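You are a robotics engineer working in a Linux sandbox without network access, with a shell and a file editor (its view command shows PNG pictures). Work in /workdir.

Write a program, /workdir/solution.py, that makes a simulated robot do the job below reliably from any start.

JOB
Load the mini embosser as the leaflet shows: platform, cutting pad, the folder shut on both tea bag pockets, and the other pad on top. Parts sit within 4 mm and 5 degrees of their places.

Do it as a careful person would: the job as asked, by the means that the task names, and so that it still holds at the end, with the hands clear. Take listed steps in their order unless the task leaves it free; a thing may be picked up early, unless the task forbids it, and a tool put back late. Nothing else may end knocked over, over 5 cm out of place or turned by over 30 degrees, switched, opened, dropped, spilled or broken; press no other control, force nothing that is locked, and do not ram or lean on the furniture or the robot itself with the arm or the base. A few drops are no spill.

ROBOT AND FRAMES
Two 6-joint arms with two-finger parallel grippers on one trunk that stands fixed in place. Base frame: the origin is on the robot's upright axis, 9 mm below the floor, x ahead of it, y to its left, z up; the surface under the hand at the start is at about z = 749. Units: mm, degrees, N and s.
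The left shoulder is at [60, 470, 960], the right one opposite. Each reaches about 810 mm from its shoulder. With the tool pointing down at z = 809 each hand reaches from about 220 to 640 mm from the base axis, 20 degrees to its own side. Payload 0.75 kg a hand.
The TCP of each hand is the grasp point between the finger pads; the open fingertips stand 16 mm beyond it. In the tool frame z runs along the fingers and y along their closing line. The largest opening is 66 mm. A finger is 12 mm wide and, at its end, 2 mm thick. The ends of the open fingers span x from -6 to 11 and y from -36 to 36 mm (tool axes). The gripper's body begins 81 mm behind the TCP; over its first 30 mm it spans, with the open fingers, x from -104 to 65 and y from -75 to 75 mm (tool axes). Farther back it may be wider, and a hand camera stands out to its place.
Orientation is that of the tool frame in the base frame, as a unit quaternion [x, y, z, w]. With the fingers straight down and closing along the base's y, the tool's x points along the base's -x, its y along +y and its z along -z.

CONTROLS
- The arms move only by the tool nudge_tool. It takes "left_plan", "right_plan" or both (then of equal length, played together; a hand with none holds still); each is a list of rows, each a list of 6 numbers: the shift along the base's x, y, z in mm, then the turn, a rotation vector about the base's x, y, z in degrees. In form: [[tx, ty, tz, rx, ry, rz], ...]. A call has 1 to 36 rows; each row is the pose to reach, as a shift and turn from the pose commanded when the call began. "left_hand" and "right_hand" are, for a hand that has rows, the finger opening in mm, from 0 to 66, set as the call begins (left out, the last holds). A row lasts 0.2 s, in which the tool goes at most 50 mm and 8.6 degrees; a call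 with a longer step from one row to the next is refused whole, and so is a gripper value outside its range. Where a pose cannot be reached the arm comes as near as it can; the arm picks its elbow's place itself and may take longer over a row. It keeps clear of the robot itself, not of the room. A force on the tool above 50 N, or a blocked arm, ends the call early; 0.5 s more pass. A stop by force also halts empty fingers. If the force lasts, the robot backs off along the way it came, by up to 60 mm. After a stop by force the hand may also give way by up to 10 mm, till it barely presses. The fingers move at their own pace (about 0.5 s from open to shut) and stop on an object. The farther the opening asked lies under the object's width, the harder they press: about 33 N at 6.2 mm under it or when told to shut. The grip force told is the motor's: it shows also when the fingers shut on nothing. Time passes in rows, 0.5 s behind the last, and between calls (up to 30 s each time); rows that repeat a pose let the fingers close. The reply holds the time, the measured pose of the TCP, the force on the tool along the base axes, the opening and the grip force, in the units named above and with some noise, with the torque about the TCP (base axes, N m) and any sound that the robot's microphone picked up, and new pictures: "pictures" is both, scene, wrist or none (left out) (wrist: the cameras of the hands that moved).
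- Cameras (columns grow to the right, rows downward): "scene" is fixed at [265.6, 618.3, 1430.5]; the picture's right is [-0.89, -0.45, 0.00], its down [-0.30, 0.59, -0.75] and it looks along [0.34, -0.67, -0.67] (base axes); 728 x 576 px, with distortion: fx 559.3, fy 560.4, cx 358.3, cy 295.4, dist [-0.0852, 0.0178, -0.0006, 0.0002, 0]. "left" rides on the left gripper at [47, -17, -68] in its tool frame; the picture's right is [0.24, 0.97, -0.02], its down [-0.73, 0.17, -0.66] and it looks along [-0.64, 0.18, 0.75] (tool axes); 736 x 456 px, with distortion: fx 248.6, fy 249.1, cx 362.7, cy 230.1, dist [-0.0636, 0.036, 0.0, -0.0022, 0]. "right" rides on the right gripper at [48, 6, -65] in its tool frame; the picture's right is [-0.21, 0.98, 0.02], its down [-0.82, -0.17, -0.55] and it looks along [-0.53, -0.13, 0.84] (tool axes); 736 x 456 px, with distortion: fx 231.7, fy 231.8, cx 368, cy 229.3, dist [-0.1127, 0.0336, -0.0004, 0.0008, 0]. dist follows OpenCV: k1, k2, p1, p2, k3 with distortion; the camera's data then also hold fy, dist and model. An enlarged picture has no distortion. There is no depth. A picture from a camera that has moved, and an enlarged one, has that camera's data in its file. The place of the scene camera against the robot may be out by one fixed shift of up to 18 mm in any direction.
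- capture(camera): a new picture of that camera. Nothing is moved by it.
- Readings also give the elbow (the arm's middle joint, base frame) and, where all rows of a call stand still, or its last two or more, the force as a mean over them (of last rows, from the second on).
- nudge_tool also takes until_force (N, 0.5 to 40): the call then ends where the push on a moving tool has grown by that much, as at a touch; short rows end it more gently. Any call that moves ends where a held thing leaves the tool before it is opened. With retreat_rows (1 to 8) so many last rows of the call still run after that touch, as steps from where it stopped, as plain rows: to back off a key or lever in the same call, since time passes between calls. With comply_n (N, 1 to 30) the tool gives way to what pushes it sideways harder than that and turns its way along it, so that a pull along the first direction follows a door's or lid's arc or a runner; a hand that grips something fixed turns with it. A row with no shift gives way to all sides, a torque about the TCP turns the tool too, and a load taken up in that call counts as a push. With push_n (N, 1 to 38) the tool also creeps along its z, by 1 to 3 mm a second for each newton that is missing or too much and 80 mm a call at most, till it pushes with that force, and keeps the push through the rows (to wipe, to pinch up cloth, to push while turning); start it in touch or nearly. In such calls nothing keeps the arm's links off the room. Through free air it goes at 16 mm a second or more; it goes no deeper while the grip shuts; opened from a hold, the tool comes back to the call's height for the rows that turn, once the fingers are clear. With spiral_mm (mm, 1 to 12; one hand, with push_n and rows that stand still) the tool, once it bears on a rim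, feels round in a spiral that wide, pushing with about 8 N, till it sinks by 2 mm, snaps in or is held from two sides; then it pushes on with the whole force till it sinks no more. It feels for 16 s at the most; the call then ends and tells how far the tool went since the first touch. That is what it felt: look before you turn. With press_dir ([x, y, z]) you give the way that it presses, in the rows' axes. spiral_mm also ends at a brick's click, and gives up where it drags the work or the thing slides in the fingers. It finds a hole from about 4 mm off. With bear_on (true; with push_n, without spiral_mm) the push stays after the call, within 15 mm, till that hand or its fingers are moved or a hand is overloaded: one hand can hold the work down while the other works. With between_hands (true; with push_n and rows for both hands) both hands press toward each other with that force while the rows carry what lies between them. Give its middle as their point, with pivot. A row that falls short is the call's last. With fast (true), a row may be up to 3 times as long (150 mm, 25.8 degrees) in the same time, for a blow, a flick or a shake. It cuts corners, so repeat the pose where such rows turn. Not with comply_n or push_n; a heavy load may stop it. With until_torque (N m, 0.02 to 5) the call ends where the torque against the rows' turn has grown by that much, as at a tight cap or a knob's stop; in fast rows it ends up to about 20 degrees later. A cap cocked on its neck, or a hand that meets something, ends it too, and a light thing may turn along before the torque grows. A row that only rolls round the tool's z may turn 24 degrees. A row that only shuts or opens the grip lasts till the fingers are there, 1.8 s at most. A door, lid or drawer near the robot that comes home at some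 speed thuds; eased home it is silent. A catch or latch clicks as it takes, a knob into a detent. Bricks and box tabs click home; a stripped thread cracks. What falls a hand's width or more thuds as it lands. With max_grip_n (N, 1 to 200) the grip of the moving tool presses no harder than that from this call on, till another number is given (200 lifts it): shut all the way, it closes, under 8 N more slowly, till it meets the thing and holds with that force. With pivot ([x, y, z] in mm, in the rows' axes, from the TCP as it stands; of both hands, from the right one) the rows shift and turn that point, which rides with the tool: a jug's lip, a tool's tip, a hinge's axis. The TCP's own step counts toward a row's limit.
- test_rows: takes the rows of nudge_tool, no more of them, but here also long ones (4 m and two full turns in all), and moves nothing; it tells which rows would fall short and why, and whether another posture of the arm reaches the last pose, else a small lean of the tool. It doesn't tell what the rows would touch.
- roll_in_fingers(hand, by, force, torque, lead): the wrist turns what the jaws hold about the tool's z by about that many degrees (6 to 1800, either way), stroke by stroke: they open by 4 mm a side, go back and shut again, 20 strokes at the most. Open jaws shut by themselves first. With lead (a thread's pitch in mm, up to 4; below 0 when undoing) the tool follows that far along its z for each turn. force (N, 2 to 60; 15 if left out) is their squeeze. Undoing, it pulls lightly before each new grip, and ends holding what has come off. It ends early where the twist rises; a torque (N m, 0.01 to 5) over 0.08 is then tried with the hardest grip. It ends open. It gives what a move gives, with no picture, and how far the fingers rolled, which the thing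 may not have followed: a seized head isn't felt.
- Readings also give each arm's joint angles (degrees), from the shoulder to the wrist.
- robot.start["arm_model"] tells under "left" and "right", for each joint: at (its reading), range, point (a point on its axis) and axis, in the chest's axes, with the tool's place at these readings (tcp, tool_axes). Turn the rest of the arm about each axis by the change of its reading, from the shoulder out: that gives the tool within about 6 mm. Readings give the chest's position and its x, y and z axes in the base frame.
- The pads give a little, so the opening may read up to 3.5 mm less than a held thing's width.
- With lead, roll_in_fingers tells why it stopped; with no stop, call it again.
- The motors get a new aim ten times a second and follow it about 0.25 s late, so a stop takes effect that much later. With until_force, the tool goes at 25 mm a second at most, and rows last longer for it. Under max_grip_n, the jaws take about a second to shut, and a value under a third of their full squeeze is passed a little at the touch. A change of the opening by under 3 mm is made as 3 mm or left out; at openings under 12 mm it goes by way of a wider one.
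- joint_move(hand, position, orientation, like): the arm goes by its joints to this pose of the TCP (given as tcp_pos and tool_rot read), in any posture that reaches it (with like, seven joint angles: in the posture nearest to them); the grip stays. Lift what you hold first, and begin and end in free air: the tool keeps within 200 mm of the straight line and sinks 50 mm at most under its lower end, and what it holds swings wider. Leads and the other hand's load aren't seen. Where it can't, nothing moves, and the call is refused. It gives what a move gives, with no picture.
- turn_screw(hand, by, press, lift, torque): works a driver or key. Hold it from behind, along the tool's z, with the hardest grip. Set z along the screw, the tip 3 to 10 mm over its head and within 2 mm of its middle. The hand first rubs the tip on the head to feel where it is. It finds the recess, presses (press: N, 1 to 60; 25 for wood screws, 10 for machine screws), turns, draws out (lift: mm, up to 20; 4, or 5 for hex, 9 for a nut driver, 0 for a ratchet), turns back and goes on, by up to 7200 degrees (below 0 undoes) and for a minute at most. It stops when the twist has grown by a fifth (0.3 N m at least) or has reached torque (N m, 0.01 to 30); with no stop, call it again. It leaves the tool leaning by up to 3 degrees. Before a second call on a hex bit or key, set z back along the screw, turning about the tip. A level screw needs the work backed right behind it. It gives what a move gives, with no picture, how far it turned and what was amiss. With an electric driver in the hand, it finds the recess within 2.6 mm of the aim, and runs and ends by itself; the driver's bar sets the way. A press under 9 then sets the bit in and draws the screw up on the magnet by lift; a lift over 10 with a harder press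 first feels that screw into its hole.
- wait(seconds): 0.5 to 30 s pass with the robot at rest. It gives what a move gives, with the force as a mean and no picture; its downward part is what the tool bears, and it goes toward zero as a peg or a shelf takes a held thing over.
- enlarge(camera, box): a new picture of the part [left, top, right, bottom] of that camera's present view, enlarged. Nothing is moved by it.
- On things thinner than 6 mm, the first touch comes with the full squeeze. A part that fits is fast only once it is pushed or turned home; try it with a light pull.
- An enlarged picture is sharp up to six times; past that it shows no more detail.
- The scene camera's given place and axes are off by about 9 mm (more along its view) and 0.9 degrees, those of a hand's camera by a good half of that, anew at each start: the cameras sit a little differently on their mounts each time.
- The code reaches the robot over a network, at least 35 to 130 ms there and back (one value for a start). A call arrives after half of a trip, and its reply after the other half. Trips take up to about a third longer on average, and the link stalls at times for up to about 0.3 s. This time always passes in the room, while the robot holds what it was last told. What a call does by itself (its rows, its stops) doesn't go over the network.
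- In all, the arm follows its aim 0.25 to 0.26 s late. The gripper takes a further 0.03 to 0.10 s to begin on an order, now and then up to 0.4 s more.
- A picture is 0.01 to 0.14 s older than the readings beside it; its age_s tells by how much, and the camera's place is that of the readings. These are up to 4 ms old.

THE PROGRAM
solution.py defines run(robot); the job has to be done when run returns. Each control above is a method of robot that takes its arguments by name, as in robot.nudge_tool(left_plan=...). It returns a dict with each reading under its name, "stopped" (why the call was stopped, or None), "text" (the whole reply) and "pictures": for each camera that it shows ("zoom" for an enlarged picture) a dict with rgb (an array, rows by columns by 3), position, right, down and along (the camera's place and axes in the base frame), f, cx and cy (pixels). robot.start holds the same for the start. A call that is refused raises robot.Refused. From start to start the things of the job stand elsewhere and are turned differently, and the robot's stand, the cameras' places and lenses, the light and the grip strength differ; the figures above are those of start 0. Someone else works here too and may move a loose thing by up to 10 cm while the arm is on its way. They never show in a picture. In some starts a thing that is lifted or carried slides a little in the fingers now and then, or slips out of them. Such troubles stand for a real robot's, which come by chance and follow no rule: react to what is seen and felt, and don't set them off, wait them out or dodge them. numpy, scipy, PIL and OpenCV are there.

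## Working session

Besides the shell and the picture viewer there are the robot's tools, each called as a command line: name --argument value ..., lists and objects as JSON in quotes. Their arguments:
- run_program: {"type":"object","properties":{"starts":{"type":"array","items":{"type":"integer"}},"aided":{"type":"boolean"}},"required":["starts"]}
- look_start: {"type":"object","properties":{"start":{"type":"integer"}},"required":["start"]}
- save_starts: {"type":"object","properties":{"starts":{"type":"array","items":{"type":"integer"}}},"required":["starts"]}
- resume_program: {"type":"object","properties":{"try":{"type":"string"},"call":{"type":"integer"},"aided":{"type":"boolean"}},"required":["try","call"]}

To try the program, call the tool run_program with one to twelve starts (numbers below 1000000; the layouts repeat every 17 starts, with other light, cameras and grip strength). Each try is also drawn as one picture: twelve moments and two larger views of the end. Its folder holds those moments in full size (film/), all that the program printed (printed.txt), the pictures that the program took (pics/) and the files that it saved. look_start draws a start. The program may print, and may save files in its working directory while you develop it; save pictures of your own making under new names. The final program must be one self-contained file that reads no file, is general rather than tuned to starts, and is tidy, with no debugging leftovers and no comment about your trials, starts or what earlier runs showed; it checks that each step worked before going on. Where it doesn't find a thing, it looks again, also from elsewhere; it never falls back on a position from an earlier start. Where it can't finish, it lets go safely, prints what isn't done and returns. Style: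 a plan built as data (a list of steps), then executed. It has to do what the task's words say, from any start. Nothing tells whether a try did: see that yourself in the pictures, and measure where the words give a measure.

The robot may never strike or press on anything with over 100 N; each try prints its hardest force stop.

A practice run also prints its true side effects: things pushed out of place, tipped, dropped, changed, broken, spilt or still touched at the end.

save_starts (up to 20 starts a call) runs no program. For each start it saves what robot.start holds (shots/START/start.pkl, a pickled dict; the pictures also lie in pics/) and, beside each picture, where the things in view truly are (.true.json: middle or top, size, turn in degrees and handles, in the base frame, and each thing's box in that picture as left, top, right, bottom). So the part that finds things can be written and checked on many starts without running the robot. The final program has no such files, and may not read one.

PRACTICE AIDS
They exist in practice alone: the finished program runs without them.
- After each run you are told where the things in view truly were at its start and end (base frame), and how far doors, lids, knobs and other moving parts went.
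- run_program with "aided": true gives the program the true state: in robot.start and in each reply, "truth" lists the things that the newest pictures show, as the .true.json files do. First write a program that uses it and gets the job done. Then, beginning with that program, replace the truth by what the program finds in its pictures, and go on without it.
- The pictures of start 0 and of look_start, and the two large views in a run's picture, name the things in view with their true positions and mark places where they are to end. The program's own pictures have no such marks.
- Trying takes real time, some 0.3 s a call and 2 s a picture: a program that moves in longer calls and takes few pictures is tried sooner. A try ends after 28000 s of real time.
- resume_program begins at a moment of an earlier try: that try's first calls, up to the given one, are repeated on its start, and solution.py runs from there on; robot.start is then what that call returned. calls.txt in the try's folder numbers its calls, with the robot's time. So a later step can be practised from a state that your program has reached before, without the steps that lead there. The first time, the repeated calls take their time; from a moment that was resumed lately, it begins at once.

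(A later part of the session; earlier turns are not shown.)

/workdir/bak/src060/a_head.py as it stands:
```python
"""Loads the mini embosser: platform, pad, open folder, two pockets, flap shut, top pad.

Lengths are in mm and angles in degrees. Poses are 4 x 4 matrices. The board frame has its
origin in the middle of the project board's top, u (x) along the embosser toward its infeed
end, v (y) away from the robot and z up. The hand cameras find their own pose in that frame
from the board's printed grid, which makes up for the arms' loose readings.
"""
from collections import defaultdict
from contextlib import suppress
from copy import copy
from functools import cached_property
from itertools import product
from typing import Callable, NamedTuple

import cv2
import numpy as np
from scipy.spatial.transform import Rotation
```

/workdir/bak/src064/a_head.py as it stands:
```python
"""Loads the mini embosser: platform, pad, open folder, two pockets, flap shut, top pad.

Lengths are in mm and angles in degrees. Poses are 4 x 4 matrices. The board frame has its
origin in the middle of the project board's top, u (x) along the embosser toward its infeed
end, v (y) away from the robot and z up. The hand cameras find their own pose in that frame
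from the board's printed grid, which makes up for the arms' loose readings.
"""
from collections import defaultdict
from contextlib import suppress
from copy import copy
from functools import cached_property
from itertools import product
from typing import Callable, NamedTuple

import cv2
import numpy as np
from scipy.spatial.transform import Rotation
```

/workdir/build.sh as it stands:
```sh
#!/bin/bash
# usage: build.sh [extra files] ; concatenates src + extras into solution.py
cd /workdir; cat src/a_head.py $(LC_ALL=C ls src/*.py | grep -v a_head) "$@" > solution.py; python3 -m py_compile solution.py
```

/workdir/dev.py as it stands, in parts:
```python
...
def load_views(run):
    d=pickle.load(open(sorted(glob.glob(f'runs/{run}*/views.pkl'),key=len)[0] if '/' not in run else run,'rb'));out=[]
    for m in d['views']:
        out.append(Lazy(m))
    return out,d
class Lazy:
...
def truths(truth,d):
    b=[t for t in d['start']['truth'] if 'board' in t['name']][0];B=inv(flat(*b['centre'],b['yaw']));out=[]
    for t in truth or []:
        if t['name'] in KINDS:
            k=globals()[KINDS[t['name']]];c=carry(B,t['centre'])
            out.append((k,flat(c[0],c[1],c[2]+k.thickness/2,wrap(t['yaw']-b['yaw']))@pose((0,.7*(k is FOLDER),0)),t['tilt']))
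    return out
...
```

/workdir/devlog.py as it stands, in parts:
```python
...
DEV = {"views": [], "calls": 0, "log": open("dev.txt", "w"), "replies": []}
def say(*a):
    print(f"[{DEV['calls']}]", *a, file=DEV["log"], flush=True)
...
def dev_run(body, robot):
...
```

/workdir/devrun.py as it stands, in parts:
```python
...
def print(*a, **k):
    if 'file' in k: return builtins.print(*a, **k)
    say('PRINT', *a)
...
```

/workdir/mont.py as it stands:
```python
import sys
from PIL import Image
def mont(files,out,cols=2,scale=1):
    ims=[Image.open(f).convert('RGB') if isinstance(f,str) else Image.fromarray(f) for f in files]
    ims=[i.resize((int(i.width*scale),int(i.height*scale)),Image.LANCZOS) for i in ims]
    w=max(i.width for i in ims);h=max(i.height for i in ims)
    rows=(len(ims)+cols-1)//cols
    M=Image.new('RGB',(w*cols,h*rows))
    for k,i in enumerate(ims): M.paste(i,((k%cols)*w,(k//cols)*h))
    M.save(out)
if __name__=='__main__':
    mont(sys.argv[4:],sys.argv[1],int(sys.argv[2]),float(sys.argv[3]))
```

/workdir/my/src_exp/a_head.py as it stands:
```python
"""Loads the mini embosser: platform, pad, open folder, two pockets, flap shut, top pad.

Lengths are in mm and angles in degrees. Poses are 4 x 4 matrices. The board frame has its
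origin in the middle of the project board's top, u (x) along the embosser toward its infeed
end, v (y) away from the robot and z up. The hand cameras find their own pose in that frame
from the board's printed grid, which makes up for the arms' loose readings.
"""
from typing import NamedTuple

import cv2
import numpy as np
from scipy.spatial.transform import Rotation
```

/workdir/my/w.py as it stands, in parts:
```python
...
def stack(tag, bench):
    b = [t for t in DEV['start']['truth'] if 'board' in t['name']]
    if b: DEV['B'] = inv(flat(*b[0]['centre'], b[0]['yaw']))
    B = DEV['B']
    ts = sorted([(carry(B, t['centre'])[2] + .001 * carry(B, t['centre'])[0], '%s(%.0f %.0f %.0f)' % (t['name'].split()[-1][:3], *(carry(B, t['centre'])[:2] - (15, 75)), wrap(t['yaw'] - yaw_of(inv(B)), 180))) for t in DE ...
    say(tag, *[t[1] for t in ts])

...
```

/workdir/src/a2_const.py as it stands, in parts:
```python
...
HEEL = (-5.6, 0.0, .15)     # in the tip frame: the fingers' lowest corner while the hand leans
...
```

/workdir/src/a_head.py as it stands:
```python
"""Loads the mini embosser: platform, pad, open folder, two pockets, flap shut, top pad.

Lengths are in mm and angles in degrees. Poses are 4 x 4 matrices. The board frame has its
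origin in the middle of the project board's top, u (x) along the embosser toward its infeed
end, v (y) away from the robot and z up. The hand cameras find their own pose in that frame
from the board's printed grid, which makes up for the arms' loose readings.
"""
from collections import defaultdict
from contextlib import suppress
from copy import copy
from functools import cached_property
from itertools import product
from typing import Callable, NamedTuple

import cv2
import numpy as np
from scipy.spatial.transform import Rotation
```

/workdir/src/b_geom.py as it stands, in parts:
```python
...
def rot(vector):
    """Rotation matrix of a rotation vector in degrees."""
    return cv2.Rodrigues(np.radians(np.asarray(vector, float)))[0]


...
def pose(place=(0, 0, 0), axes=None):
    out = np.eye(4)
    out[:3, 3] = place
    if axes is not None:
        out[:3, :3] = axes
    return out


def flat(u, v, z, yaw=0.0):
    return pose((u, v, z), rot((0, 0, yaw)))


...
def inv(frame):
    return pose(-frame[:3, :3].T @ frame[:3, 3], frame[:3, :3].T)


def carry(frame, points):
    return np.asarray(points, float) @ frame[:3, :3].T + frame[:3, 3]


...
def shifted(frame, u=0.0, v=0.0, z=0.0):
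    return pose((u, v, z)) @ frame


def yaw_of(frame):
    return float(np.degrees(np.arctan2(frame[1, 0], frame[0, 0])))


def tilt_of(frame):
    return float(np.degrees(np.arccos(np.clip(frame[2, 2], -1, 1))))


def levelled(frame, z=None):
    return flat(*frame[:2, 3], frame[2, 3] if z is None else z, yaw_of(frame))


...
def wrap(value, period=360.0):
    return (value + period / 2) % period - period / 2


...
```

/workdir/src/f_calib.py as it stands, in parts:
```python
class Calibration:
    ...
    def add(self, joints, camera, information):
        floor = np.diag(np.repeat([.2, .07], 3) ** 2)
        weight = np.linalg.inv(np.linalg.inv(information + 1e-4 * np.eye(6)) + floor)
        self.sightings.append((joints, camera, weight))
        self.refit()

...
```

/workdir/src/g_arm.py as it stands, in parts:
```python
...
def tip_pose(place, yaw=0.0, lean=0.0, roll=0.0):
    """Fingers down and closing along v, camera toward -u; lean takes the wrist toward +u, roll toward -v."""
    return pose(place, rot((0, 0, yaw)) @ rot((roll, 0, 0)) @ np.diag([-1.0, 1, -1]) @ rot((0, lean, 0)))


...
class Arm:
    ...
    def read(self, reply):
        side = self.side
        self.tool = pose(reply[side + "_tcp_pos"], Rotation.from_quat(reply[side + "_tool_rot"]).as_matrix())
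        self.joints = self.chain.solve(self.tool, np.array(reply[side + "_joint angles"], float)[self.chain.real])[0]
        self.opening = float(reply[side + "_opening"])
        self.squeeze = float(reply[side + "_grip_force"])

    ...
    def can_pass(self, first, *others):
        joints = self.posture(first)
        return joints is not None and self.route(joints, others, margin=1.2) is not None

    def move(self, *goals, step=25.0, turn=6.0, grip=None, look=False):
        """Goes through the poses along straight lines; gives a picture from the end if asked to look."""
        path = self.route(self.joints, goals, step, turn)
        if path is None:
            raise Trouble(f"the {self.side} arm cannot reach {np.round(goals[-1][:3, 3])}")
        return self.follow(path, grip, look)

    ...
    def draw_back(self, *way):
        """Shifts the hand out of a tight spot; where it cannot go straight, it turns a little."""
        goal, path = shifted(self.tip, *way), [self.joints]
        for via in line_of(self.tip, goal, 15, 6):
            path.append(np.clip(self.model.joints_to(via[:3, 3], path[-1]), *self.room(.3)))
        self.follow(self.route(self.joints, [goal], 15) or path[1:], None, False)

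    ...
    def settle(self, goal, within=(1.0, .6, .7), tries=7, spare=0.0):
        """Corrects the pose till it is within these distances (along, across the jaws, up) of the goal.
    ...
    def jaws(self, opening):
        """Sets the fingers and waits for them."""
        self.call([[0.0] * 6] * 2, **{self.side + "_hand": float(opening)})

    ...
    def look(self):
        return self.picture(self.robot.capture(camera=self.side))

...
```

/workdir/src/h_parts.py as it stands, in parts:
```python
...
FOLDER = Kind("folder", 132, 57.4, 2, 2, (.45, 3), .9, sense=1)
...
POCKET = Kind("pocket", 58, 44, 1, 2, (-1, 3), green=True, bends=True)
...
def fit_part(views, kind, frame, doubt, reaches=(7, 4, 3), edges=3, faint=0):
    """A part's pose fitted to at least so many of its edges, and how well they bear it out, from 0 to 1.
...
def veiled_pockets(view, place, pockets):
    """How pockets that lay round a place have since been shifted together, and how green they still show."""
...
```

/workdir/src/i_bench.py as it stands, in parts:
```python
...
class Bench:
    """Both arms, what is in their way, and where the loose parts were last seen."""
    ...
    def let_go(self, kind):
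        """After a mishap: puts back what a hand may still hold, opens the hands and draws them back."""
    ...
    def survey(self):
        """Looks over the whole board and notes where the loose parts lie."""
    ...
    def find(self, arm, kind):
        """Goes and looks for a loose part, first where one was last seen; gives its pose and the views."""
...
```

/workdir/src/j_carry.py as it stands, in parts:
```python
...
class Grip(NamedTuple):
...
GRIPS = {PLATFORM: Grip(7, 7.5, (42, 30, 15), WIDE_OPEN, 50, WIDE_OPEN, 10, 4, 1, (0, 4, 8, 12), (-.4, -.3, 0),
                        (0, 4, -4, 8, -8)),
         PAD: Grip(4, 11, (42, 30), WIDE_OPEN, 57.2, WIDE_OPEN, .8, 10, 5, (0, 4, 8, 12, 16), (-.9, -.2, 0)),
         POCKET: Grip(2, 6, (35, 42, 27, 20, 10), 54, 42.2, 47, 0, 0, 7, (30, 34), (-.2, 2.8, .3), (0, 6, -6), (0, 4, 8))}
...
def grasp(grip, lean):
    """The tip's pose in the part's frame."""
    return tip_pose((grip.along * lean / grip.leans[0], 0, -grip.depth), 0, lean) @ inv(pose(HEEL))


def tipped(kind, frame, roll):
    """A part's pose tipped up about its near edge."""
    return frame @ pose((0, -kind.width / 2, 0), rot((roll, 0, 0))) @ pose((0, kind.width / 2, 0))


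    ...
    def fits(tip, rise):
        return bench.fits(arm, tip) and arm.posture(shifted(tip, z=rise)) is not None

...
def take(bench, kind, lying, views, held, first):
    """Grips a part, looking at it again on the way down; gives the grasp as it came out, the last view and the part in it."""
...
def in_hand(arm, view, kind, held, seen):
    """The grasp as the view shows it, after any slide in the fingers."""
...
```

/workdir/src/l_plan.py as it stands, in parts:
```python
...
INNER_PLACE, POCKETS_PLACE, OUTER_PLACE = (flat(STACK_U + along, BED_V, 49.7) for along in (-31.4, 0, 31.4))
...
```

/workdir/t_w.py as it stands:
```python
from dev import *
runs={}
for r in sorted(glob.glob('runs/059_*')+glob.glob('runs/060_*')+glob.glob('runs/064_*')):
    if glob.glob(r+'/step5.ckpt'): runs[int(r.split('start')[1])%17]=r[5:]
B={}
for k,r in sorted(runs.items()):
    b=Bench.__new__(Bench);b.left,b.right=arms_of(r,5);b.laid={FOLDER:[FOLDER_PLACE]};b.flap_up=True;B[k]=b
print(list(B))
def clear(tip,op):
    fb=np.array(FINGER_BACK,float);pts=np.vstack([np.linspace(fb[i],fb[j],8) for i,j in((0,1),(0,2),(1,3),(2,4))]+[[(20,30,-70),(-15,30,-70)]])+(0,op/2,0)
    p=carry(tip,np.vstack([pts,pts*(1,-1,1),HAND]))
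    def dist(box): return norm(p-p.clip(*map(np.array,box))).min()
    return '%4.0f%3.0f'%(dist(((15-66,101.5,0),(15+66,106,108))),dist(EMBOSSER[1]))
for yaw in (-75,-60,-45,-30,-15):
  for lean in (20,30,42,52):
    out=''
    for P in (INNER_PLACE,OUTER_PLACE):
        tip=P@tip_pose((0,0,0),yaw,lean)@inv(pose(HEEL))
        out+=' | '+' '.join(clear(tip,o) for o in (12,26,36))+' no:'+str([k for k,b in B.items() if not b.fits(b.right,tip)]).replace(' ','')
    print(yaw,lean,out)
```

```bash
cd /workdir && cat src/e_kin.py | head -60 && python3 - <<'E'
import re
s=open('/workdir/my/w.py').read()
s=re.sub(r'TRIALS = .*?\]\ndef',"""TRIALS = [(1, (0, 0, 6), 28, 0, 0, -75, 42, 8), (1, (0, 0, -6), 28, 0, 0, -75, 42, 8), (1, (0, 0, 6), 40, 0, 0, -75, 42, 8), (1, (0, 0, -6), 40, 0, 0, -75, 42, 14),
   (1, (0, 0, 6), 20, 0, 0, -75, 42, 14)]
def""",s,flags=re.S)
open('/workdir/my/w.py','w').write(s)
E
./build.sh devlog.py devrun.py my/w.py
```

```text
# ---------------------------------------------------------------- the arms' geometry

class Chain:
    """Kinematics of one arm's six real joints, in the base frame."""

    def __init__(self, start, side):
        model = start["arm_model"][side]
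        self.real = [i for i, (low, high) in enumerate(model["range"]) if high > low]
        chest = np.array(start["chest position"], float)
        self.at = np.array(model["at"], float)[self.real]
        self.limits = np.array(model["range"], float)[self.real]
        self.points = np.array(model["point"], float)[self.real] + chest
        self.axes = unit(np.array(model["axis"], float)[self.real])
        self.tool = pose(model["tcp"] + chest, Rotation.from_matrix(np.array(model["tool_axes"]).T).as_matrix())

    def links(self, joints):
        """The tool's pose, with a point on each joint's axis and the axes."""
        frame, points, axes = np.eye(4), [], []
        for point, axis, angle in zip(self.points, self.axes, joints - self.at):
            points.append(carry(frame, point))
            axes.append(frame[:3, :3] @ axis)
            turn = rot(axis * angle)
            frame = frame @ pose(point - turn @ point, turn)
        return frame @ self.tool, np.array(points), np.array(axes)

    def forward(self, joints):
        return self.links(joints)[0]

    def jacobian(self, joints):
        """The tool's pose, and its step for one degree of each joint."""
        tool, points, axes = self.links(joints)
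        return tool, np.c_[np.radians(np.cross(axes, tool[:3, 3] - points)), axes].T

    def sag(self, joints):
        """By how much the joints' commands have to lead to bear the arm's weight."""
        tool, points, axes = self.links(joints)
        weights = np.array([points[1] + points[2], points[2] + points[4], points[4] + tool[:3, 3]]) / 2
        moment = [np.cross(weights[first:] - points[joint], (0, 0, -1)).sum(0) @ axes[joint]
                  for joint, first in ((1, 0), (2, 1))]
        return np.array([0, -.0011 * moment[0] - .55, -.0021 * moment[1] + .4, 0, .5, 0])

    def solve(self, goal, joints):
        """Joint angles for a pose, starting from the given ones, and by how much they miss it."""
        scale = np.array([1, 1, 1, 3, 3, 3.0])
        for _ in range(40):
            tool, slope = self.jacobian(joints)
            miss, slope = between(tool, goal) * scale, slope * scale[:, None]
            if norm(miss) < .01:
                break
            step = np.linalg.solve(slope.T @ slope + .002 * np.eye(6), slope.T @ miss)
            joints = joints + step * min(1, 15 / np.abs(step).max())
        return joints, float(norm(miss))
```

resume_program --try "064_start76" --call 217 --aided true

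```text
start 76: the program ran to its end; ended at 705 s after 59 calls; force stops 0; side effects: none; picture: runs/067_start76/film.png
truly, at the start (base frame, mm): mini platform middle [656.0, -372.0, 762.0], turned -68.0 degrees; mini cutting pad middle [506.0, -302.0, 767.0], turned -89.0 degrees; mini embossing folder middle [368.0, 149.0, 769.0], turned -102.0 degrees; small tea bag pocket middle [383.0, -11.0, 766.0], turned -83.0 degrees; small tea bag pocket middle [387.0, -126.0, 766.0], turned -91.0 degrees; mini cutting pad middle [403.0, -306.0, 767.0], turned -87.0 degrees; mini folder flap middle [424.0, 137.0, 769.0], turned to 180.0 degrees (shut 0.0, open 180.0); mini crank middle [546.0, 11.0, 822.0], turned to -0.0 degrees (shut 0.0, open 360.0); grey project board middle [495.0, -82.0, 756.0], turned -88.0 degrees; mini embosser middle [568.0, -18.0, 805.0], turned -88.0 degrees; mini roller middle [567.0, 5.0, 775.0], turned to -0.0 degrees (shut 0.0, open 360.0)
truly, at the end (base frame, mm): mini platform middle [572.0, -94.0, 792.0], turned -88.0 degrees; mini cutting pad middle [571.0, -95.0, 801.0], turned -88.0 degrees; mini embossing folder middle [580.0, -84.0, 803.0], turned -83.0 degrees; small tea bag pocket middle [584.0, -115.0, 805.0], turned -83.0 degrees; small tea bag pocket middle [576.0, -53.0, 805.0], turned -87.0 degrees; mini cutting pad middle [403.0, -306.0, 767.0], turned -87.0 degrees; mini folder flap middle [609.0, -81.0, 833.0], turned to 88.1 degrees (shut 0.0, open 180.0); mini embosser middle [568.0, -18.0, 805.0], turned -88.0 degrees; mini crank middle [546.0, 11.0, 822.0], turned to -0.4 degrees (shut 0.0, open 360.0); grey project board middle [495.0, -83.0, 756.0], turned -88.0 degrees; mini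 roller middle [567.0, 5.0, 775.0], turned to -0.4 degrees (shut 0.0, open 360.0); leaflet middle [809.0, -63.0, 876.0], turned -84.0 degrees
truly, parts that move: mini folder flap turns from 0 (shut) to 180 (open) degrees: 180 at the start, 88.1 to 180 on the way, 88.1 at the end; mini crank turns from 0 (shut) to 360 (open) degrees: -0 at the start, -0.4 to -0 on the way, -0.4 at the end; mini roller turns from 0 (shut) to 360 (open) degrees: -0 at the start, -0.4 to -0 on the way, -0.4 at the end
```

```bash
cd /workdir && cat runs/067_start76/dev.txt | grep -v "before\|fits\|after" | sed 's/pla([^)]*) //' | tail -40
```

```text
[7] touch pad(1 1 0) fol(-0 -0 1) poc(-31 -0 -3) poc(31 0 0)
[8] moved pad(1 1 0) fol(-0 1 2) poc(-32 -0 -2) poc(31 2 1)
[8]   hand [46.4 77.3 49. ] 6.1 t1 [8.5, 8.0, -3.4]
[13] TRIAL 1 (0, 0, 6) [28, 0, 0, -75, 42, 8] got [-0.7  2.4  0.9]
[18] touch pad(1 1 0) fol(-3 3 2) poc(-35 2 -2) poc(28 5 2)
[19] moved pad(1 1 0) fol(-3 3 1) poc(-35 2 -3) poc(28 5 1)
[19]   hand [44.1 81.2 48.8] -4.2 t1 [-8.9, -7.8, 9.2]
[24] TRIAL 1 (0, 0, -6) [28, 0, 0, -75, 42, 8] got [-3.3  2.5  0.1]
[30] touch pad(1 1 0) fol(-5 3 2) poc(-36 2 -2) poc(26 5 1)
[31] moved pad(1 1 0) fol(-6 5 3) poc(-37 4 -1) poc(25 8 3)
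[31]   hand [40.3 80.9 49.3] 7.5 t1 [7.3, 8.0, -2.7]
[36] TRIAL 1 (0, 0, 6) [40, 0, 0, -75, 42, 8] got [-1.6  2.3  1.5]
[41] touch pad(1 1 0) fol(-7 7 4) poc(-38 5 0) poc(24 10 3)
[42] moved pad(1 1 0) fol(-7 7 3) poc(-38 6 -1) poc(24 10 2)
[42]   hand [38.5 86.1 49. ] -2.4 t1 [-7.1, -7.3, 9.5]
[47] TRIAL 1 (0, 0, -6) [40, 0, 0, -75, 42, 14] got [-1.7  2.5 -0.6]
[53] touch pad(1 1 0) fol(-8 8 3) poc(-39 7 -1) poc(23 11 2)
[54] moved pad(-0 1 0) fol(-10 10 5) poc(-42 7 1) poc(20 13 5)
[54]   hand [35.8 89.2 48.5] 8.2 t2 [2.0, 4.7, 11.0]
[59] TRIAL 1 (0, 0, 6) [20, 0, 0, -75, 42, 14] got [-3.7  4.1  2.7]
[59] cpu 4.560618643
```

```bash
cd /workdir && cat > my/d.py <<'E'

def put(bench, lying, views, end, depth, clearance, shut, lean=35, askew=0):
    arm, kind = bench.right, POCKET
    grip = GRIPS[kind] = GRIPS[kind]._replace(depth=depth, shut=shut)
    held = grasp(grip, lean)
    held = pose(held[:3, 3], rot((askew, 0, 0)) @ held[:3, :3])
    held, seen = take(bench, kind, lying, views, held, lying @ held)
    held = in_hand(arm, arm.move(shifted(arm.tip, z=25), step=15, look=True), kind, held, seen)
    goal = end @ held
    low = min(carry(goal, np.add(HEEL, (0, s * 23.5, 0)))[2] for s in (-1, 1))
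    goal = shifted(goal, z=max(clearance - low, .5))
    arm.move(shifted(goal, z=25), shifted(goal, z=7), step=10)
    arm.settle(shifted(goal, z=7), (2, .8, 2), tries=4)
    view = arm.look()
    held = in_hand(arm, view, kind, held, seen)
    arm.move(goal, step=5)
    arm.settle(goal, tries=4, spare=.5)
    t1 = arm.tip
    arm.jaws(grip.after)
    t2 = arm.tip
    bench.holder = None
    arm.draw_back(8, -tilt_of(end) / 2, 25)
    bench.loose[kind][0] = levelled(end)
    return t1, t2, held, view.call

CONFIGS = [(6, 2.5, 42.2, 30), (3.5, 1.2, 42.2, 30), (6, 2.5, 42.2, 20)]
def experiment(robot):
    bench = Bench(robot); arm = bench.right
    bench.survey()
    stand = max(bench.loose[POCKET], key=lambda f: f[0, 3]); stand = flat(40, -110, 10.5, -3)
    spot = flat(45, -25, 1)
    bench.loose[POCKET] = [stand]
    last, n, out = None, 0, []
    for _ in range(ROUNDS):
        try:
            lying, views = bench.find(arm, POCKET)
            if last:
                cfg, (t1, t2, held, call) = last
                rel = t1 @ inv(held); near = [carry(t, np.add(HEEL, (0, -23.5, 0))) for t in (t1, t2)]
                say('LAND', cfg, *np.round([lying[0, 3] - rel[0, 3], lying[1, 3] - near[0][1], yaw_of(lying) - yaw_of(rel), *carry(held, HEEL)[[0, 2]], near[0][2], *(near[1] - near[0])], 2), call)
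            was, last = last, None
            if lying[2, 3] > 5:
                cfg = n % len(CONFIGS); n += 1
                d, c, s, roll, *more = CONFIGS[cfg]
                last = cfg, put(bench, lying, views, tipped(POCKET, spot, roll), d, c, s, *more)
            elif was and was[0] == 0:
                last = 9, put(bench, lying, views, tipped(POCKET, spot, 30), 6, 1.2, 42.2)
            else:
                put(bench, lying, views, stand, 6, 0, 42.2)
        except Missing:
            break
        except Trouble as t:
            say('T', t); last = None
            bench.let_go(POCKET); bench.mishaps[POCKET] = 0
ROUNDS = 44
def run(robot):
    DEV['start'] = robot.start
    dev_run(experiment, robot)
E
./build.sh devlog.py devrun.py my/d.py
```

```text
(no output)
```

run_program --starts '[76,80]' --aided true

```text
start 76: the program ran to its end; ended at 1002 s after 590 calls; force stops 0; side effects: none; picture: runs/068_start76/film.png
truly, at the start (base frame, mm): mini platform middle [656.0, -372.0, 762.0], turned -68.0 degrees; mini cutting pad middle [506.0, -302.0, 767.0], turned -89.0 degrees; mini embossing folder middle [368.0, 149.0, 769.0], turned -102.0 degrees; small tea bag pocket middle [383.0, -11.0, 766.0], turned -83.0 degrees; small tea bag pocket middle [387.0, -126.0, 766.0], turned -91.0 degrees; mini cutting pad middle [403.0, -306.0, 767.0], turned -87.0 degrees; mini folder flap middle [424.0, 137.0, 769.0], turned to 180.0 degrees (shut 0.0, open 180.0); mini crank middle [546.0, 11.0, 822.0], turned to -0.0 degrees (shut 0.0, open 360.0); grey project board middle [495.0, -82.0, 756.0], turned -88.0 degrees; mini embosser middle [568.0, -18.0, 805.0], turned -88.0 degrees; mini roller middle [567.0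, 5.0, 775.0], turned to -0.0 degrees (shut 0.0, open 360.0)
truly, at the end (base frame, mm): mini platform middle [656.0, -372.0, 762.0], turned -68.0 degrees; mini cutting pad middle [506.0, -302.0, 767.0], turned -89.0 degrees; mini embossing folder middle [368.0, 149.0, 769.0], turned -102.0 degrees; small tea bag pocket middle [386.0, -127.0, 767.0], turned -92.0 degrees; small tea bag pocket middle [386.0, -126.0, 766.0], turned -91.0 degrees; mini cutting pad middle [403.0, -306.0, 767.0], turned -87.0 degrees; grey project board middle [495.0, -82.0, 756.0], turned -88.0 degrees; mini folder flap middle [424.0, 137.0, 769.0], turned to 180.0 degrees (shut 0.0, open 180.0); mini crank middle [546.0, 11.0, 822.0], turned to -0.4 degrees (shut 0.0, open 360.0); mini embosser middle [568.0, -18.0, 805.0], turned -88.0 degrees; mini roller middle [567.0, 5.0, 775.0], turned to -0.4 degrees (shut 0.0, open 360.0); leaflet middle [809.0, -63.0, 876.0], turned -84.0 degrees
truly, parts that move: mini folder flap turns from 0 (shut) to 180 (open) degrees: 180 at the start, 180 to 180 on the way, 180 at the end; mini crank turns from 0 (shut) to 360 (open) degrees: -0 at the start, -0.4 to -0 on the way, -0.4 at the end; mini roller turns from 0 (shut) to 360 (open) degrees: -0 at the start, -0.4 to -0 on the way, -0.4 at the end

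start 80: the program ran to its end; ended at 1212 s after 603 calls; force stops 0; side effects: none; picture: runs/068_start80/film.png
truly, at the start (base frame, mm): mini platform middle [595.0, -225.0, 763.0], turned 81.0 degrees; mini cutting pad middle [506.0, -286.0, 768.0], turned -86.0 degrees; mini embossing folder middle [349.0, 158.0, 769.0], turned -85.0 degrees; small tea bag pocket middle [368.0, -1.0, 767.0], turned -80.0 degrees; small tea bag pocket middle [378.0, -116.0, 767.0], turned -88.0 degrees; mini cutting pad middle [403.0, -294.0, 768.0], turned -84.0 degrees; mini folder flap middle [405.0, 162.0, 769.0], turned to 180.0 degrees (shut 0.0, open 180.0); mini crank middle [530.0, 29.0, 822.0], turned to -0.0 degrees (shut 0.0, open 360.0); mini embosser middle [554.0, 2.0, 805.0], turned -85.0 degrees; mini roller middle [552.0, 24.0, 775.0], turned to -0.0 degrees (shut 0.0, open 360.0); grey project board middle [484.0, -67.0, 756.0], turned -85.0 degrees
truly, at the end (base frame, mm): mini platform middle [595.0, -225.0, 763.0], turned 81.0 degrees; mini cutting pad middle [506.0, -286.0, 768.0], turned -86.0 degrees; mini embossing folder middle [349.0, 158.0, 769.0], turned -85.0 degrees; small tea bag pocket middle [429.0, -118.0, 758.0], turned -88.0 degrees; small tea bag pocket middle [429.0, -113.0, 757.0], turned -87.0 degrees; mini cutting pad middle [403.0, -294.0, 768.0], turned -84.0 degrees; mini folder flap middle [405.0, 162.0, 769.0], turned to 180.0 degrees (shut 0.0, open 180.0); grey project board middle [484.0, -67.0, 756.0], turned -85.0 degrees; mini crank middle [530.0, 29.0, 822.0], turned to -0.3 degrees (shut 0.0, open 360.0); mini embosser middle [553.0, 2.0, 805.0], turned -85.0 degrees; mini roller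 middle [552.0, 24.0, 775.0], turned to -0.3 degrees (shut 0.0, open 360.0); leaflet middle [787.0, -2.0, 877.0], turned -80.0 degrees
truly, parts that move: mini folder flap turns from 0 (shut) to 180 (open) degrees: 180 at the start, 180 to 180 on the way, 180 at the end; mini crank turns from 0 (shut) to 360 (open) degrees: -0 at the start, -0.3 to -0 on the way, -0.3 at the end; mini roller turns from 0 (shut) to 360 (open) degrees: -0 at the start, -0.3 to -0 on the way, -0.3 at the end
```

```bash
cd /workdir && grep -h "LAND\|\] T \|Error" runs/068_*/dev.txt | cut -c1-110 | sort -k2,3 -s
```

```text
[39] LAND 0 -0.48 22.13 -0.27 4.87 -5.95 2.71 -0.15 0.87 0.55 32
[39] LAND 0 0.45 22.99 -0.91 1.21 -5.66 3.21 0.15 0.25 -0.0 34
[164] LAND 0 -2.53 25.2 0.67 3.45 -6.78 3.23 -0.32 1.13 0.32 160
[96] LAND 1 -0.28 22.52 -0.44 1.5 -3.27 1.94 -0.23 0.29 0.11 90
[91] LAND 1 -0.63 22.49 -1.91 5.3 -4.75 1.21 -1.13 0.94 0.87 87
[215] LAND 1 0.58 21.69 -2.96 2.98 -5.65 1.56 -0.62 0.1 0.74 210
[177] LAND 2 -0.22 20.95 -0.38 4.46 -7.13 1.93 1.06 -0.9 -0.64 172
[130] LAND 2 -1.46 23.79 -0.41 1.23 -6.14 2.08 -0.05 1.53 0.37 122
[56] LAND 9 -1.07 22.52 -0.41 3.4 -0.12 1.24 -1.11 0.01 0.36 50
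[55] LAND 9 1.24 26.15 -0.37 6.3 1.22 1.42 0.15 1.04 -0.11 50
[181] LAND 9 -0.84 20.2 0.58 2.61 -1.53 1.96 0.41 -1.38 -0.57 174
[67] T the pocket is not in the hand
[112] T the pocket is not in the hand
[200] T the pocket is not in the hand
[210] T the right arm cannot reach [ 37. -34.  30.]
[231] T the pocket is not in the hand
[241] T the right arm cannot reach [ 38. -36.  32.]
[263] T the pocket is not in the hand
[279] T the pocket is no longer where it was
[302] T the pocket is not in the hand
[333] T the pocket is no longer where it was
[342] T the pocket is no longer where it was
[351] T the pocket is no longer where it was
[360] T the pocket is no longer where it was
[369] T the pocket is no longer where it was
[378] T the pocket is no longer where it was
[387] T the pocket is no longer where it was
[396] T the pocket is no longer where it was
[405] T the pocket is no longer where it was
[414] T the pocket is no longer where it was
[423] T the pocket is no longer where it was
[432] T the pocket is no longer where it was
[441] T the pocket is no longer where it was
[450] T the pocket is no longer where it was
[459] T the pocket is no longer where it was
[468] T the pocket is no longer where it was
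[477] T the pocket is no longer where it was
[486] T the pocket is no longer where it was
[495] T the pocket is no longer where it was
[504] T the pocket is no longer where it was
[513] T the pocket is no longer where it was
[522] T the pocket is no longer where it was
[531] T the pocket is no longer where it was
[540] T the pocket is no longer where it was
[549] T the pocket is no longer where it was
[558] T the pocket is no longer where it was
[567] T the pocket is no longer where it was
[576] T the pocket is no longer where it was
[585] T the pocket is no longer where it was
[66] T the pocket is not in the hand
[227] T the pocket is not in the hand
[253] T the pocket is not in the hand
[273] T the pocket is not in the hand
[297] T the pocket is not in the hand
[314] T the pocket is not in the hand
[333] T the pocket is not in the hand
[350] T the pocket is not in the hand
[365] T the pocket is no longer where it was
[380] T the pocket is no longer where it was
[404] T the pocket is no longer where it was
[430] T the pocket is not in the hand
[444] T the pocket is no longer where it was
[453] T the pocket is no longer where it was
[465] T the pocket is no longer where it was
[474] T the pocket is no longer where it was
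[483] T the pocket is no longer where it was
[492] T the pocket is no longer where it was
[501] T the pocket is no longer where it was
[510] T the pocket is no longer where it was
[522] T the pocket is no longer where it was
[531] T the pocket is no longer where it was
[540] T the pocket is no longer where it was
[549] T the pocket is no longer where it was
[578] T the pocket is no longer where it was
```

```bash
cd /workdir && for s in 76 80; do grep "took\|\] T \|LAND" runs/068_start$s/dev.txt | head -34 | sed 's/  */ /g; s/pocket //; s/LAND \([0-9]\).*/LAND \1/; s/T the is/T/' | cut -c1-130; done
```

```text
[27] took [ 39.8 -109.7 9.5] -3.1 t0 TRUE[ 38. -109. 14.] -4.0 t1 open 42.2 0.5 held [-3.13 0. -2.62]
[39] LAND 0
[47] took [ 43.9 -23.6 -1.8] -0.3 t0 TRUE[ 44. -24. 4.] 0.0 t0 open 42.2 1.0 held [-2.11 0. 3.21]
[56] LAND 9
[63] took [ 43.3 -25.7 -1.9] -0.4 t0 TRUE[ 44. -26. 6.] -1.0 t12 open 42.2 0.0 held [-2.73 0. 3.52]
[67] T not in the hand
[86] took [ -77.5 -110. 8.1] 4.9 t0 TRUE[ -75. -109. 13.] 5.0 t1 open 42.2 0.6 held [-3.01 0. 0.07]
[96] LAND 1
[107] took [ 44.8 -23.9 0.6] -0.4 t0 TRUE[ 44. -25. 5.] 0.0 t6 open 42.2 0.9 held [-3.25 0. 2.22]
[112] T not in the hand
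[146] took [ 43.6 -27.8 1.2] -0.3 t2 TRUE[ 41. -31. 7.] 0.0 t10 open 42.2 0.6 held [-4.9 0. 1.77]
[168] took [ 40.8 -111.4 9.6] -3.3 t0 TRUE[ 40. -111. 13.] -4.0 t1 open 42.2 0.1 held [-2.04 0. -3.8 ]
[177] LAND 2
[195] took [ 44.5 -24.3 1. ] -0.5 t0 TRUE[ 44. -26. 5.] -1.0 t8 open 42.2 1.3 held [-3.41 0. 1.79]
[200] T not in the hand
[210] T the right arm cannot reach [ 37. -34. 30.]
[227] took [ 44.6 -27.5 1.1] -0.4 t0 TRUE[ 44. -27. 8.] -1.0 t13 open 41.1 1.0 held [-3.66 0. 1.73]
[231] T not in the hand
[241] T the right arm cannot reach [ 38. -36. 32.]
[258] took [ 46.1 -28.7 3.3] -0.1 t8 TRUE[ 47. -29. 2.] 0.0 t1 open 42.2 0.0 held [-4.12 0. 1.32]
[263] T not in the hand
[279] T no longer where it was
[297] took [ 46.1 -29.5 2.1] -0.7 t7 TRUE[ 47. -30. 1.] -1.0 t0 open 42.9 0.9 held [-1.75 0. 4.35]
[302] T not in the hand
[320] took [ 44.6 -39.5 0.3] -1.3 t0 TRUE[ 45. -40. 3.] 0.0 t1 open 42.5 0.8 held [-2.56 0. 0.53]
[333] T no longer where it was
[342] T no longer where it was
[351] T no longer where it was
[360] T no longer where it was
[369] T no longer where it was
[378] T no longer where it was
[387] T no longer where it was
[396] T no longer where it was
[405] T no longer where it was
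[30] took [ 39.9 -109.8 9.2] -3.3 t0 TRUE[ 39. -111. 13.] -3.0 t3 open 42.1 0.4 held [-3.79 0. -2.33]
[39] LAND 0
[46] took [ 44.5 -22.2 -2.8] -0.7 t0 TRUE[ 44. -23. 1.] -1.0 t0 open 42.1 0.0 held [-2.21 0. 4.55]
[55] LAND 9
[62] took [ 44.5 -23.2 -2.5] -0.7 t0 TRUE[ 45. -24. 5.] -1.0 t2 open 42.3 0.8 held [-2.62 0. 3.37]
[66] T not in the hand
[83] took [ -77.2 -109.6 8.2] 4.9 t0 TRUE[ -75. -110. 13.] 5.0 t1 open 42.1 0.4 held [-2.2 0. -1.41]
[91] LAND 1
[98] took [ 43.9 -23.5 -0.9] -2.0 t0 TRUE[ 43. -24. 4.] -3.0 t4 open 42.5 1.2 held [-3.42 0. 1.86]
[118] took [ 39.7 -109.4 10.5] -3.5 t0 TRUE[ 39. -109. 14.] -4.0 t2 open 42.5 0.5 held [-2.77 0. -2.8 ]
[130] LAND 2
[139] took [ 43.6 -23.2 -0.5] -0.5 t0 TRUE[ 43. -22. 4.] -1.0 t2 open 41.4 2.2 held [-2.95 0. -0.2 ]
[157] took [ 38.4 -109.9 10.8] -2.9 t0 TRUE[ 39. -110. 13.] -3.0 t1 open 42.5 0.7 held [-1.56 0. -3.44]
[164] LAND 0
[171] took [ 42.5 -19.8 -0.7] 0.6 t0 TRUE[ 45. -18. 4.] 0.0 t1 open 42.5 0.9 held [-2.39 0. 1.8 ]
[181] LAND 9
[189] took [ 43.2 -27.9 -0.8] 0.9 t0 TRUE[ 46. -26. 4.] 0.0 t2 open 42.7 0.9 held [-2.75 0. -0.58]
[206] took [ 38.3 -109.8 10.2] -3.0 t0 TRUE[ 40. -111. 13.] -3.0 t6 open 42.5 1.4 held [-1.02 0. -2.31]
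[215] LAND 1
[224] took [ 45.3 -23.3 -0.7] -2.7 t0 TRUE[ 45. -26. 4.] -2.0 t4 open 42.5 1.0 held [-2.22 0. 2.01]
[227] T not in the hand
[248] took [ 42. -58.9 -0.5] -2.2 t0 TRUE[ 42. -59. 1.] -2.0 t0 open 42.5 0.3 held [-2.73 0. 1.86]
[253] T not in the hand
[272] took [ 49.1 -64.6 13.4] -0.1 t0 TRUE[ 47. -63. 2.] 1.0 t0 open 41.9 0.1 held [-2.58 0. -2.51]
[273] T not in the hand
[291] took [ 46.1 -61.5 14.2] -0.6 t0 TRUE[ 47. -63. 2.] 1.0 t0 open 41.9 0.1 held [-1.01 0. -2.49]
[297] T not in the hand
[313] took [ 46.7 -59.1 11.9] -1.4 t9 TRUE[ 47. -63. 2.] 1.0 t0 open 41.9 0.0 held [-2.58 0. 0.1 ]
[314] T not in the hand
[329] took [ 46.1 -61.2 13.6] -0.7 t0 TRUE[ 47. -63. 2.] 1.0 t0 open 41.9 0.1 held [-1.66 0. -3. ]
[333] T not in the hand
[349] took [ 40.5 -58.9 10. ] 0.1 t18 TRUE[ 46. -60. 3.] -1.0 t4 open 42.7 1.6 held [-2.96 0. -3.58]
[350] T not in the hand
[365] T no longer where it was
```

```bash
cd /workdir && cat > t_mc.py <<'E'
import numpy as np
rng=np.random.default_rng(0)
U=np.array([0,-31.4,31.4]);k=np.pi/180
G=np.array(np.meshgrid(*[np.arange(-6,6.1,.5)]*3)).reshape(3,-1).T
def mv(E,s): return E+np.stack([s[...,0,None]+0*U,s[...,1,None]+U*k*s[...,2,None],s[...,2,None]+0*U],-1)
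def sc(E): return np.maximum(np.hypot(E[...,0],E[...,1])/4,abs(E[...,2])/5).max(-1)
def trial(land,mode,ex=(.9,.9,.7)):
    n=rng.normal
    E=np.zeros((3,3))
    for i in(1,2):
        a,b,c=n(size=3);E[i]=np.array([a,b,-.48*a+.88*c])*land+n(size=3)*(.4,.5,.3)
    E=mv(E,n(size=3)*(1.1,1.7,.8))
    bias=mv(np.zeros((3,3)),n(size=3)*(.55,.5,.4))+n(size=(3,3))*.3
    cnt=0
    if mode=='now':
        M=E+bias;o=M-(0,M[0,1],0)
        if np.hypot(o[:,0],o[:,1]).max()>3.4 and abs(o[:,0].mean())>1.6: E=mv(E,np.array([-o[:,0].mean(),0,0])+n(size=3)*ex)
        E=mv(E,np.array([0,-E[0,1]+np.clip(-(o[:,1].min()+o[:,1].max())/3,-1,1),0])+n(size=3)*(.4,.7,.2))
    else:
        g=G if mode=='full' else G[G[:,2]==0]
        for it in range(4):
            M=E+bias;s=sc(mv(M,g));b=s.argmin()
            if sc(M)<max(.68,s[b]+.12)+.03*it: break
            E=mv(E,g[b]+n(size=3)*ex);cnt+=1
    E=mv(E,n(size=3)*(.4,.3,.2))
    return sc(E)>1,cnt
for land in((1.05,1.35,2.05),(.9,1.15,1.85),(.7,.9,1.1)):
    print(land,[(m,np.mean([trial(land,m) for _ in range(2500)],0).round(3)) for m in('now','shift','full')])
E
python3 t_mc.py
```

```text
(1.05, 1.35, 2.05) [('now', array([0.088, 0.   ])), ('shift', array([0.098, 0.715])), ('full', array([0.028, 1.01 ]))]
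(0.9, 1.15, 1.85) [('now', array([0.059, 0.   ])), ('shift', array([0.055, 0.669])), ('full', array([0.015, 0.872]))]
(0.7, 0.9, 1.1) [('now', array([0.014, 0.   ])), ('shift', array([0.012, 0.616])), ('full', array([0.008, 0.603]))]
```

```bash
cd /workdir && cat > t_vp.py <<'E'
from dev import *
import re,os
# cache views after pockets (5), flap (6), top pad (7)
C=[]
for p in sorted(sum((glob.glob(f'runs/{r}_*/step7.bench') for r in sys.argv[1:]),[])):
    run=p.split('/')[1];V,d=load_views(f'runs/{run}/views.pkl');txt=open(f'runs/{run}/dev.txt').read()
    marks={int(m[1]):int(m[0]) for m in re.findall(r'\[(\d+)\] checkpoint step(\d)',txt)}
    laid=pickle.load(open(f'runs/{run}/step5.bench','rb'))['laid']
    vs=[]
    for k in(2,3,5,6,7):
        m=[v for v in V if v.call<=marks[k] and v.side=='right'][-1].m
        T=truths(m['truth'],d)
        vs.append((m,[f for kd,f,t in T if kd is FOLDER],sorted([f for kd,f,t in T if kd is POCKET and f[2,3]>40],key=lambda f:f[0,3])))
    C.append((run,laid,vs))
pickle.dump(C,open('my/vp.pkl','wb'));print(len(C))
E
python3 t_vp.py 058 059 060 061 062 063 064
cat > t_vp2.py <<'E'
from dev import *
C=pickle.load(open('my/vp.pkl','rb'))
def e3(a,b):
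    return np.r_[(b-a)[:2,3],wrap(yaw_of(b)-yaw_of(a),180)]
R=[]
for run,laid,vs in C:
    (m5,f5,p5),(m6,f6,p6),(m7,f7,p7)=vs[2:]
    if not len(p5)==len(p6)==len(p7)==2: print(run,len(p5),len(p6),len(p7));continue
    v5=Lazy(m5)();P=[fit_part([v5],POCKET,p,(4,4,.2,0,0,4,0),(9,5,3),faint=1)[0] for p in laid['pocket']]
    e5=np.array([e3(t,p) for t,p in zip(p5,P)]);row=[*e5.mean(0),*(e5[1]-e5[0])]
    for m,pt in((m6,p6),(m7,p7)):
        s,g=veiled_pockets(Lazy(m)(),POCKETS_PLACE,P)
        e=np.array([e3(t,s@p) for t,p in zip(pt,P)])-e5
        row+=[*e.mean(0),g]
    row+=[*(e3(inv(p5[0])@p5[1],inv(p6[0])@p6[1])),*np.mean([e3(a,b) for a,b in zip(p6,p7)],0)]
    R.append(row)
    if abs(np.array(row)[[6,7,8,10,11,12]]).max()>1.6: print(run,np.array(row).round(1))
R=np.array(R);print(np.median(R,0));print(1.48*np.median(abs(R-np.median(R,0)),0));print(R.std(0));print(R[:,[9,13]].min(0),R[:,[9,13]].max(0))
E
python3 t_vp2.py
```

```text
42
058_start47 [-0.2  0.2  0.7  0.2  0.1 -0.2  0.   0.   0.   0.1  4.5  2.   0.8  0.   0.1 -1.   0.   0.   0.   0. ]
059_start55 [ 0.3  0.6 -0.1 -0.5 -0.1  0.5  1.  -0.1 -0.5  0.1  2.5  1.   1.8  0.  -0.   0.1  0.   0.   0.   0. ]
[-0.1   0.21  0.14 -0.04  0.06 -0.01  0.45  0.02  0.    0.12  0.94  0.31  0.25  0.03  0.02  0.05  0.    0.    0.    0.  ]
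[0.59 0.4  0.38 0.5  0.51 0.39 0.5  0.18 0.37 0.01 0.54 0.46 0.37 0.   0.16 0.19 0.   0.   0.   0.  ]
[0.53 0.38 0.35 0.48 0.46 0.38 0.4  0.34 0.36 0.01 0.76 0.48 0.49 0.01 0.67 0.61 0.53 0.11 0.18 0.11]
[0.09 0.02] [0.15 0.04]
```

```bash
cd /workdir && cat > t_w2.py <<'E'
exec(open('t_w.py').read().split('def clear')[0])
for roll in (0,2,4):
  for lean in (30,42,50,58):
    print(roll,lean,[str([k for k,b in B.items() if not (b.fits(b.right,t:=tip_pose((15+a,75+3,48.5),0,lean,roll)@inv(pose(HEEL))) and b.right.can_pass(shifted(t,z=10),t))]).replace(' ','') for a in (0,20,40,55)])
E
python3 t_w2.py
```

```text
[0, 1, 2, 3, 4, 5, 6, 7, 8, 9, 10, 11, 12, 13, 14, 15, 16]
0 30 ['[0,10]', '[10]', '[10]', '[10]']
0 42 ['[10]', '[10]', '[10]', '[10]']
0 50 ['[10]', '[10]', '[10]', '[10]']
0 58 ['[10]', '[10]', '[10]', '[10]']
2 30 ['[0,10]', '[10]', '[10]', '[10]']
2 42 ['[10]', '[10]', '[10]', '[10]']
2 50 ['[10]', '[10]', '[10]', '[]']
2 58 ['[10]', '[10]', '[10]', '[10]']
4 30 ['[10]', '[10]', '[10]', '[10]']
4 42 ['[10]', '[10]', '[10]', '[]']
4 50 ['[10]', '[10]', '[]', '[]']
4 58 ['[10]', '[10]', '[10]', '[]']
```

```bash
cd /workdir && cat src/a_head.py src/b_geom.py ed.py
```

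```text
"""Loads the mini embosser: platform, pad, open folder, two pockets, flap shut, top pad.

Lengths are in mm and angles in degrees. Poses are 4 x 4 matrices. The board frame has its
origin in the middle of the project board's top, u (x) along the embosser toward its infeed
end, v (y) away from the robot and z up. The hand cameras find their own pose in that frame
from the board's printed grid, which makes up for the arms' loose readings.
"""
from collections import defaultdict
from contextlib import suppress
from copy import copy
from functools import cached_property
from itertools import product
from typing import Callable, NamedTuple

import cv2
import numpy as np
from scipy.spatial.transform import Rotation


# ---------------------------------------------------------------- geometry

def rot(vector):
    """Rotation matrix of a rotation vector in degrees."""
    return cv2.Rodrigues(np.radians(np.asarray(vector, float)))[0]


def rotvec(matrix):
    return np.degrees(Rotation.from_matrix(matrix[:3, :3]).as_rotvec())


def pose(place=(0, 0, 0), axes=None):
    out = np.eye(4)
    out[:3, 3] = place
    if axes is not None:
        out[:3, :3] = axes
    return out


def flat(u, v, z, yaw=0.0):
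    return pose((u, v, z), rot((0, 0, yaw)))


def turned(*vectors):
    """A pose that is turned by one rotation vector after the other, each in the axes left by the last."""
    axes = np.eye(3)
    for vector in vectors:
        axes = axes @ rot(vector)
    return pose(axes=axes)


def inv(frame):
    return pose(-frame[:3, :3].T @ frame[:3, 3], frame[:3, :3].T)


def carry(frame, points):
    return np.asarray(points, float) @ frame[:3, :3].T + frame[:3, 3]


def moved(frame, step):
    """The frame shifted by step[:3] and turned about its own origin by step[3:]."""
    return pose(frame[:3, 3] + step[:3], rot(step[3:]) @ frame[:3, :3])


def between(start, end):
    """The step that takes one frame to another."""
    return np.r_[end[:3, 3] - start[:3, 3], rotvec(end[:3, :3] @ start[:3, :3].T)]


def shifted(frame, u=0.0, v=0.0, z=0.0):
    return pose((u, v, z)) @ frame


def yaw_of(frame):
    return float(np.degrees(np.arctan2(frame[1, 0], frame[0, 0])))


def tilt_of(frame):
    return float(np.degrees(np.arccos(np.clip(frame[2, 2], -1, 1))))


def levelled(frame, z=None):
    return flat(*frame[:2, 3], frame[2, 3] if z is None else z, yaw_of(frame))


def lattice(half_x, half_y, cell):
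    """Points round the origin of a plane, in rows along y."""
    x, y = np.meshgrid(np.arange(-half_x, half_x + .01, cell), np.arange(-half_y, half_y + .01, cell))
    return np.dstack([x, y, np.zeros_like(x)])


def inside(points, box, margin=0.0):
    return ((points > np.array(box[0]) - margin) & (points < np.array(box[1]) + margin)).all(-1)


def hidden(eye, points, boxes):
    """Which points lie behind one of the boxes, seen from the eye."""
    way = points - eye
    way = np.where(np.abs(way) < 1e-6, 1e-6, way)
    out = np.zeros(points.shape[:-1], bool)
    for low, high in boxes:
        first, second = (low - eye) / way, (high - eye) / way
        enters, leaves = np.minimum(first, second).max(-1), np.maximum(first, second).min(-1)
        out |= (enters < np.minimum(leaves, 1)) & (leaves > 0)
    return out


def wrap(value, period=360.0):
    return (value + period / 2) % period - period / 2


def norm(vector):
    return np.linalg.norm(vector, axis=-1)


def unit(vector):
    vector = np.asarray(vector, float)
    return vector / np.maximum(norm(vector), 1e-9)[..., None]

def sub(path, old, new, n=1):
    path = path if '/' in path or path.endswith('.py') else __import__('glob').glob(f'src/{path}*')[0]
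    s=open(path).read(); assert s.count(old)>=1,(path,old); open(path,'w').write(s.replace(old,new) if n==0 else s.replace(old,new,n))
def fn(path, head, new):
    """replace the def/class starting with `head` (incl. indentation) up to next def at same or lower indentation"""
    import re
    path = path if '/' in path or path.endswith('.py') else __import__('glob').glob(f'src/{path}*')[0]
    s=open(path).read(); i=s.index('\n'+head)+1; ind=len(head)-len(head.lstrip())
    m=re.compile(r'\n+(?= {0,%d}\S)|\n*\Z'%ind).search(s,i+len(head))
    open(path,'w').write(s[:i]+new.strip('\n')+s[m.start():])
```

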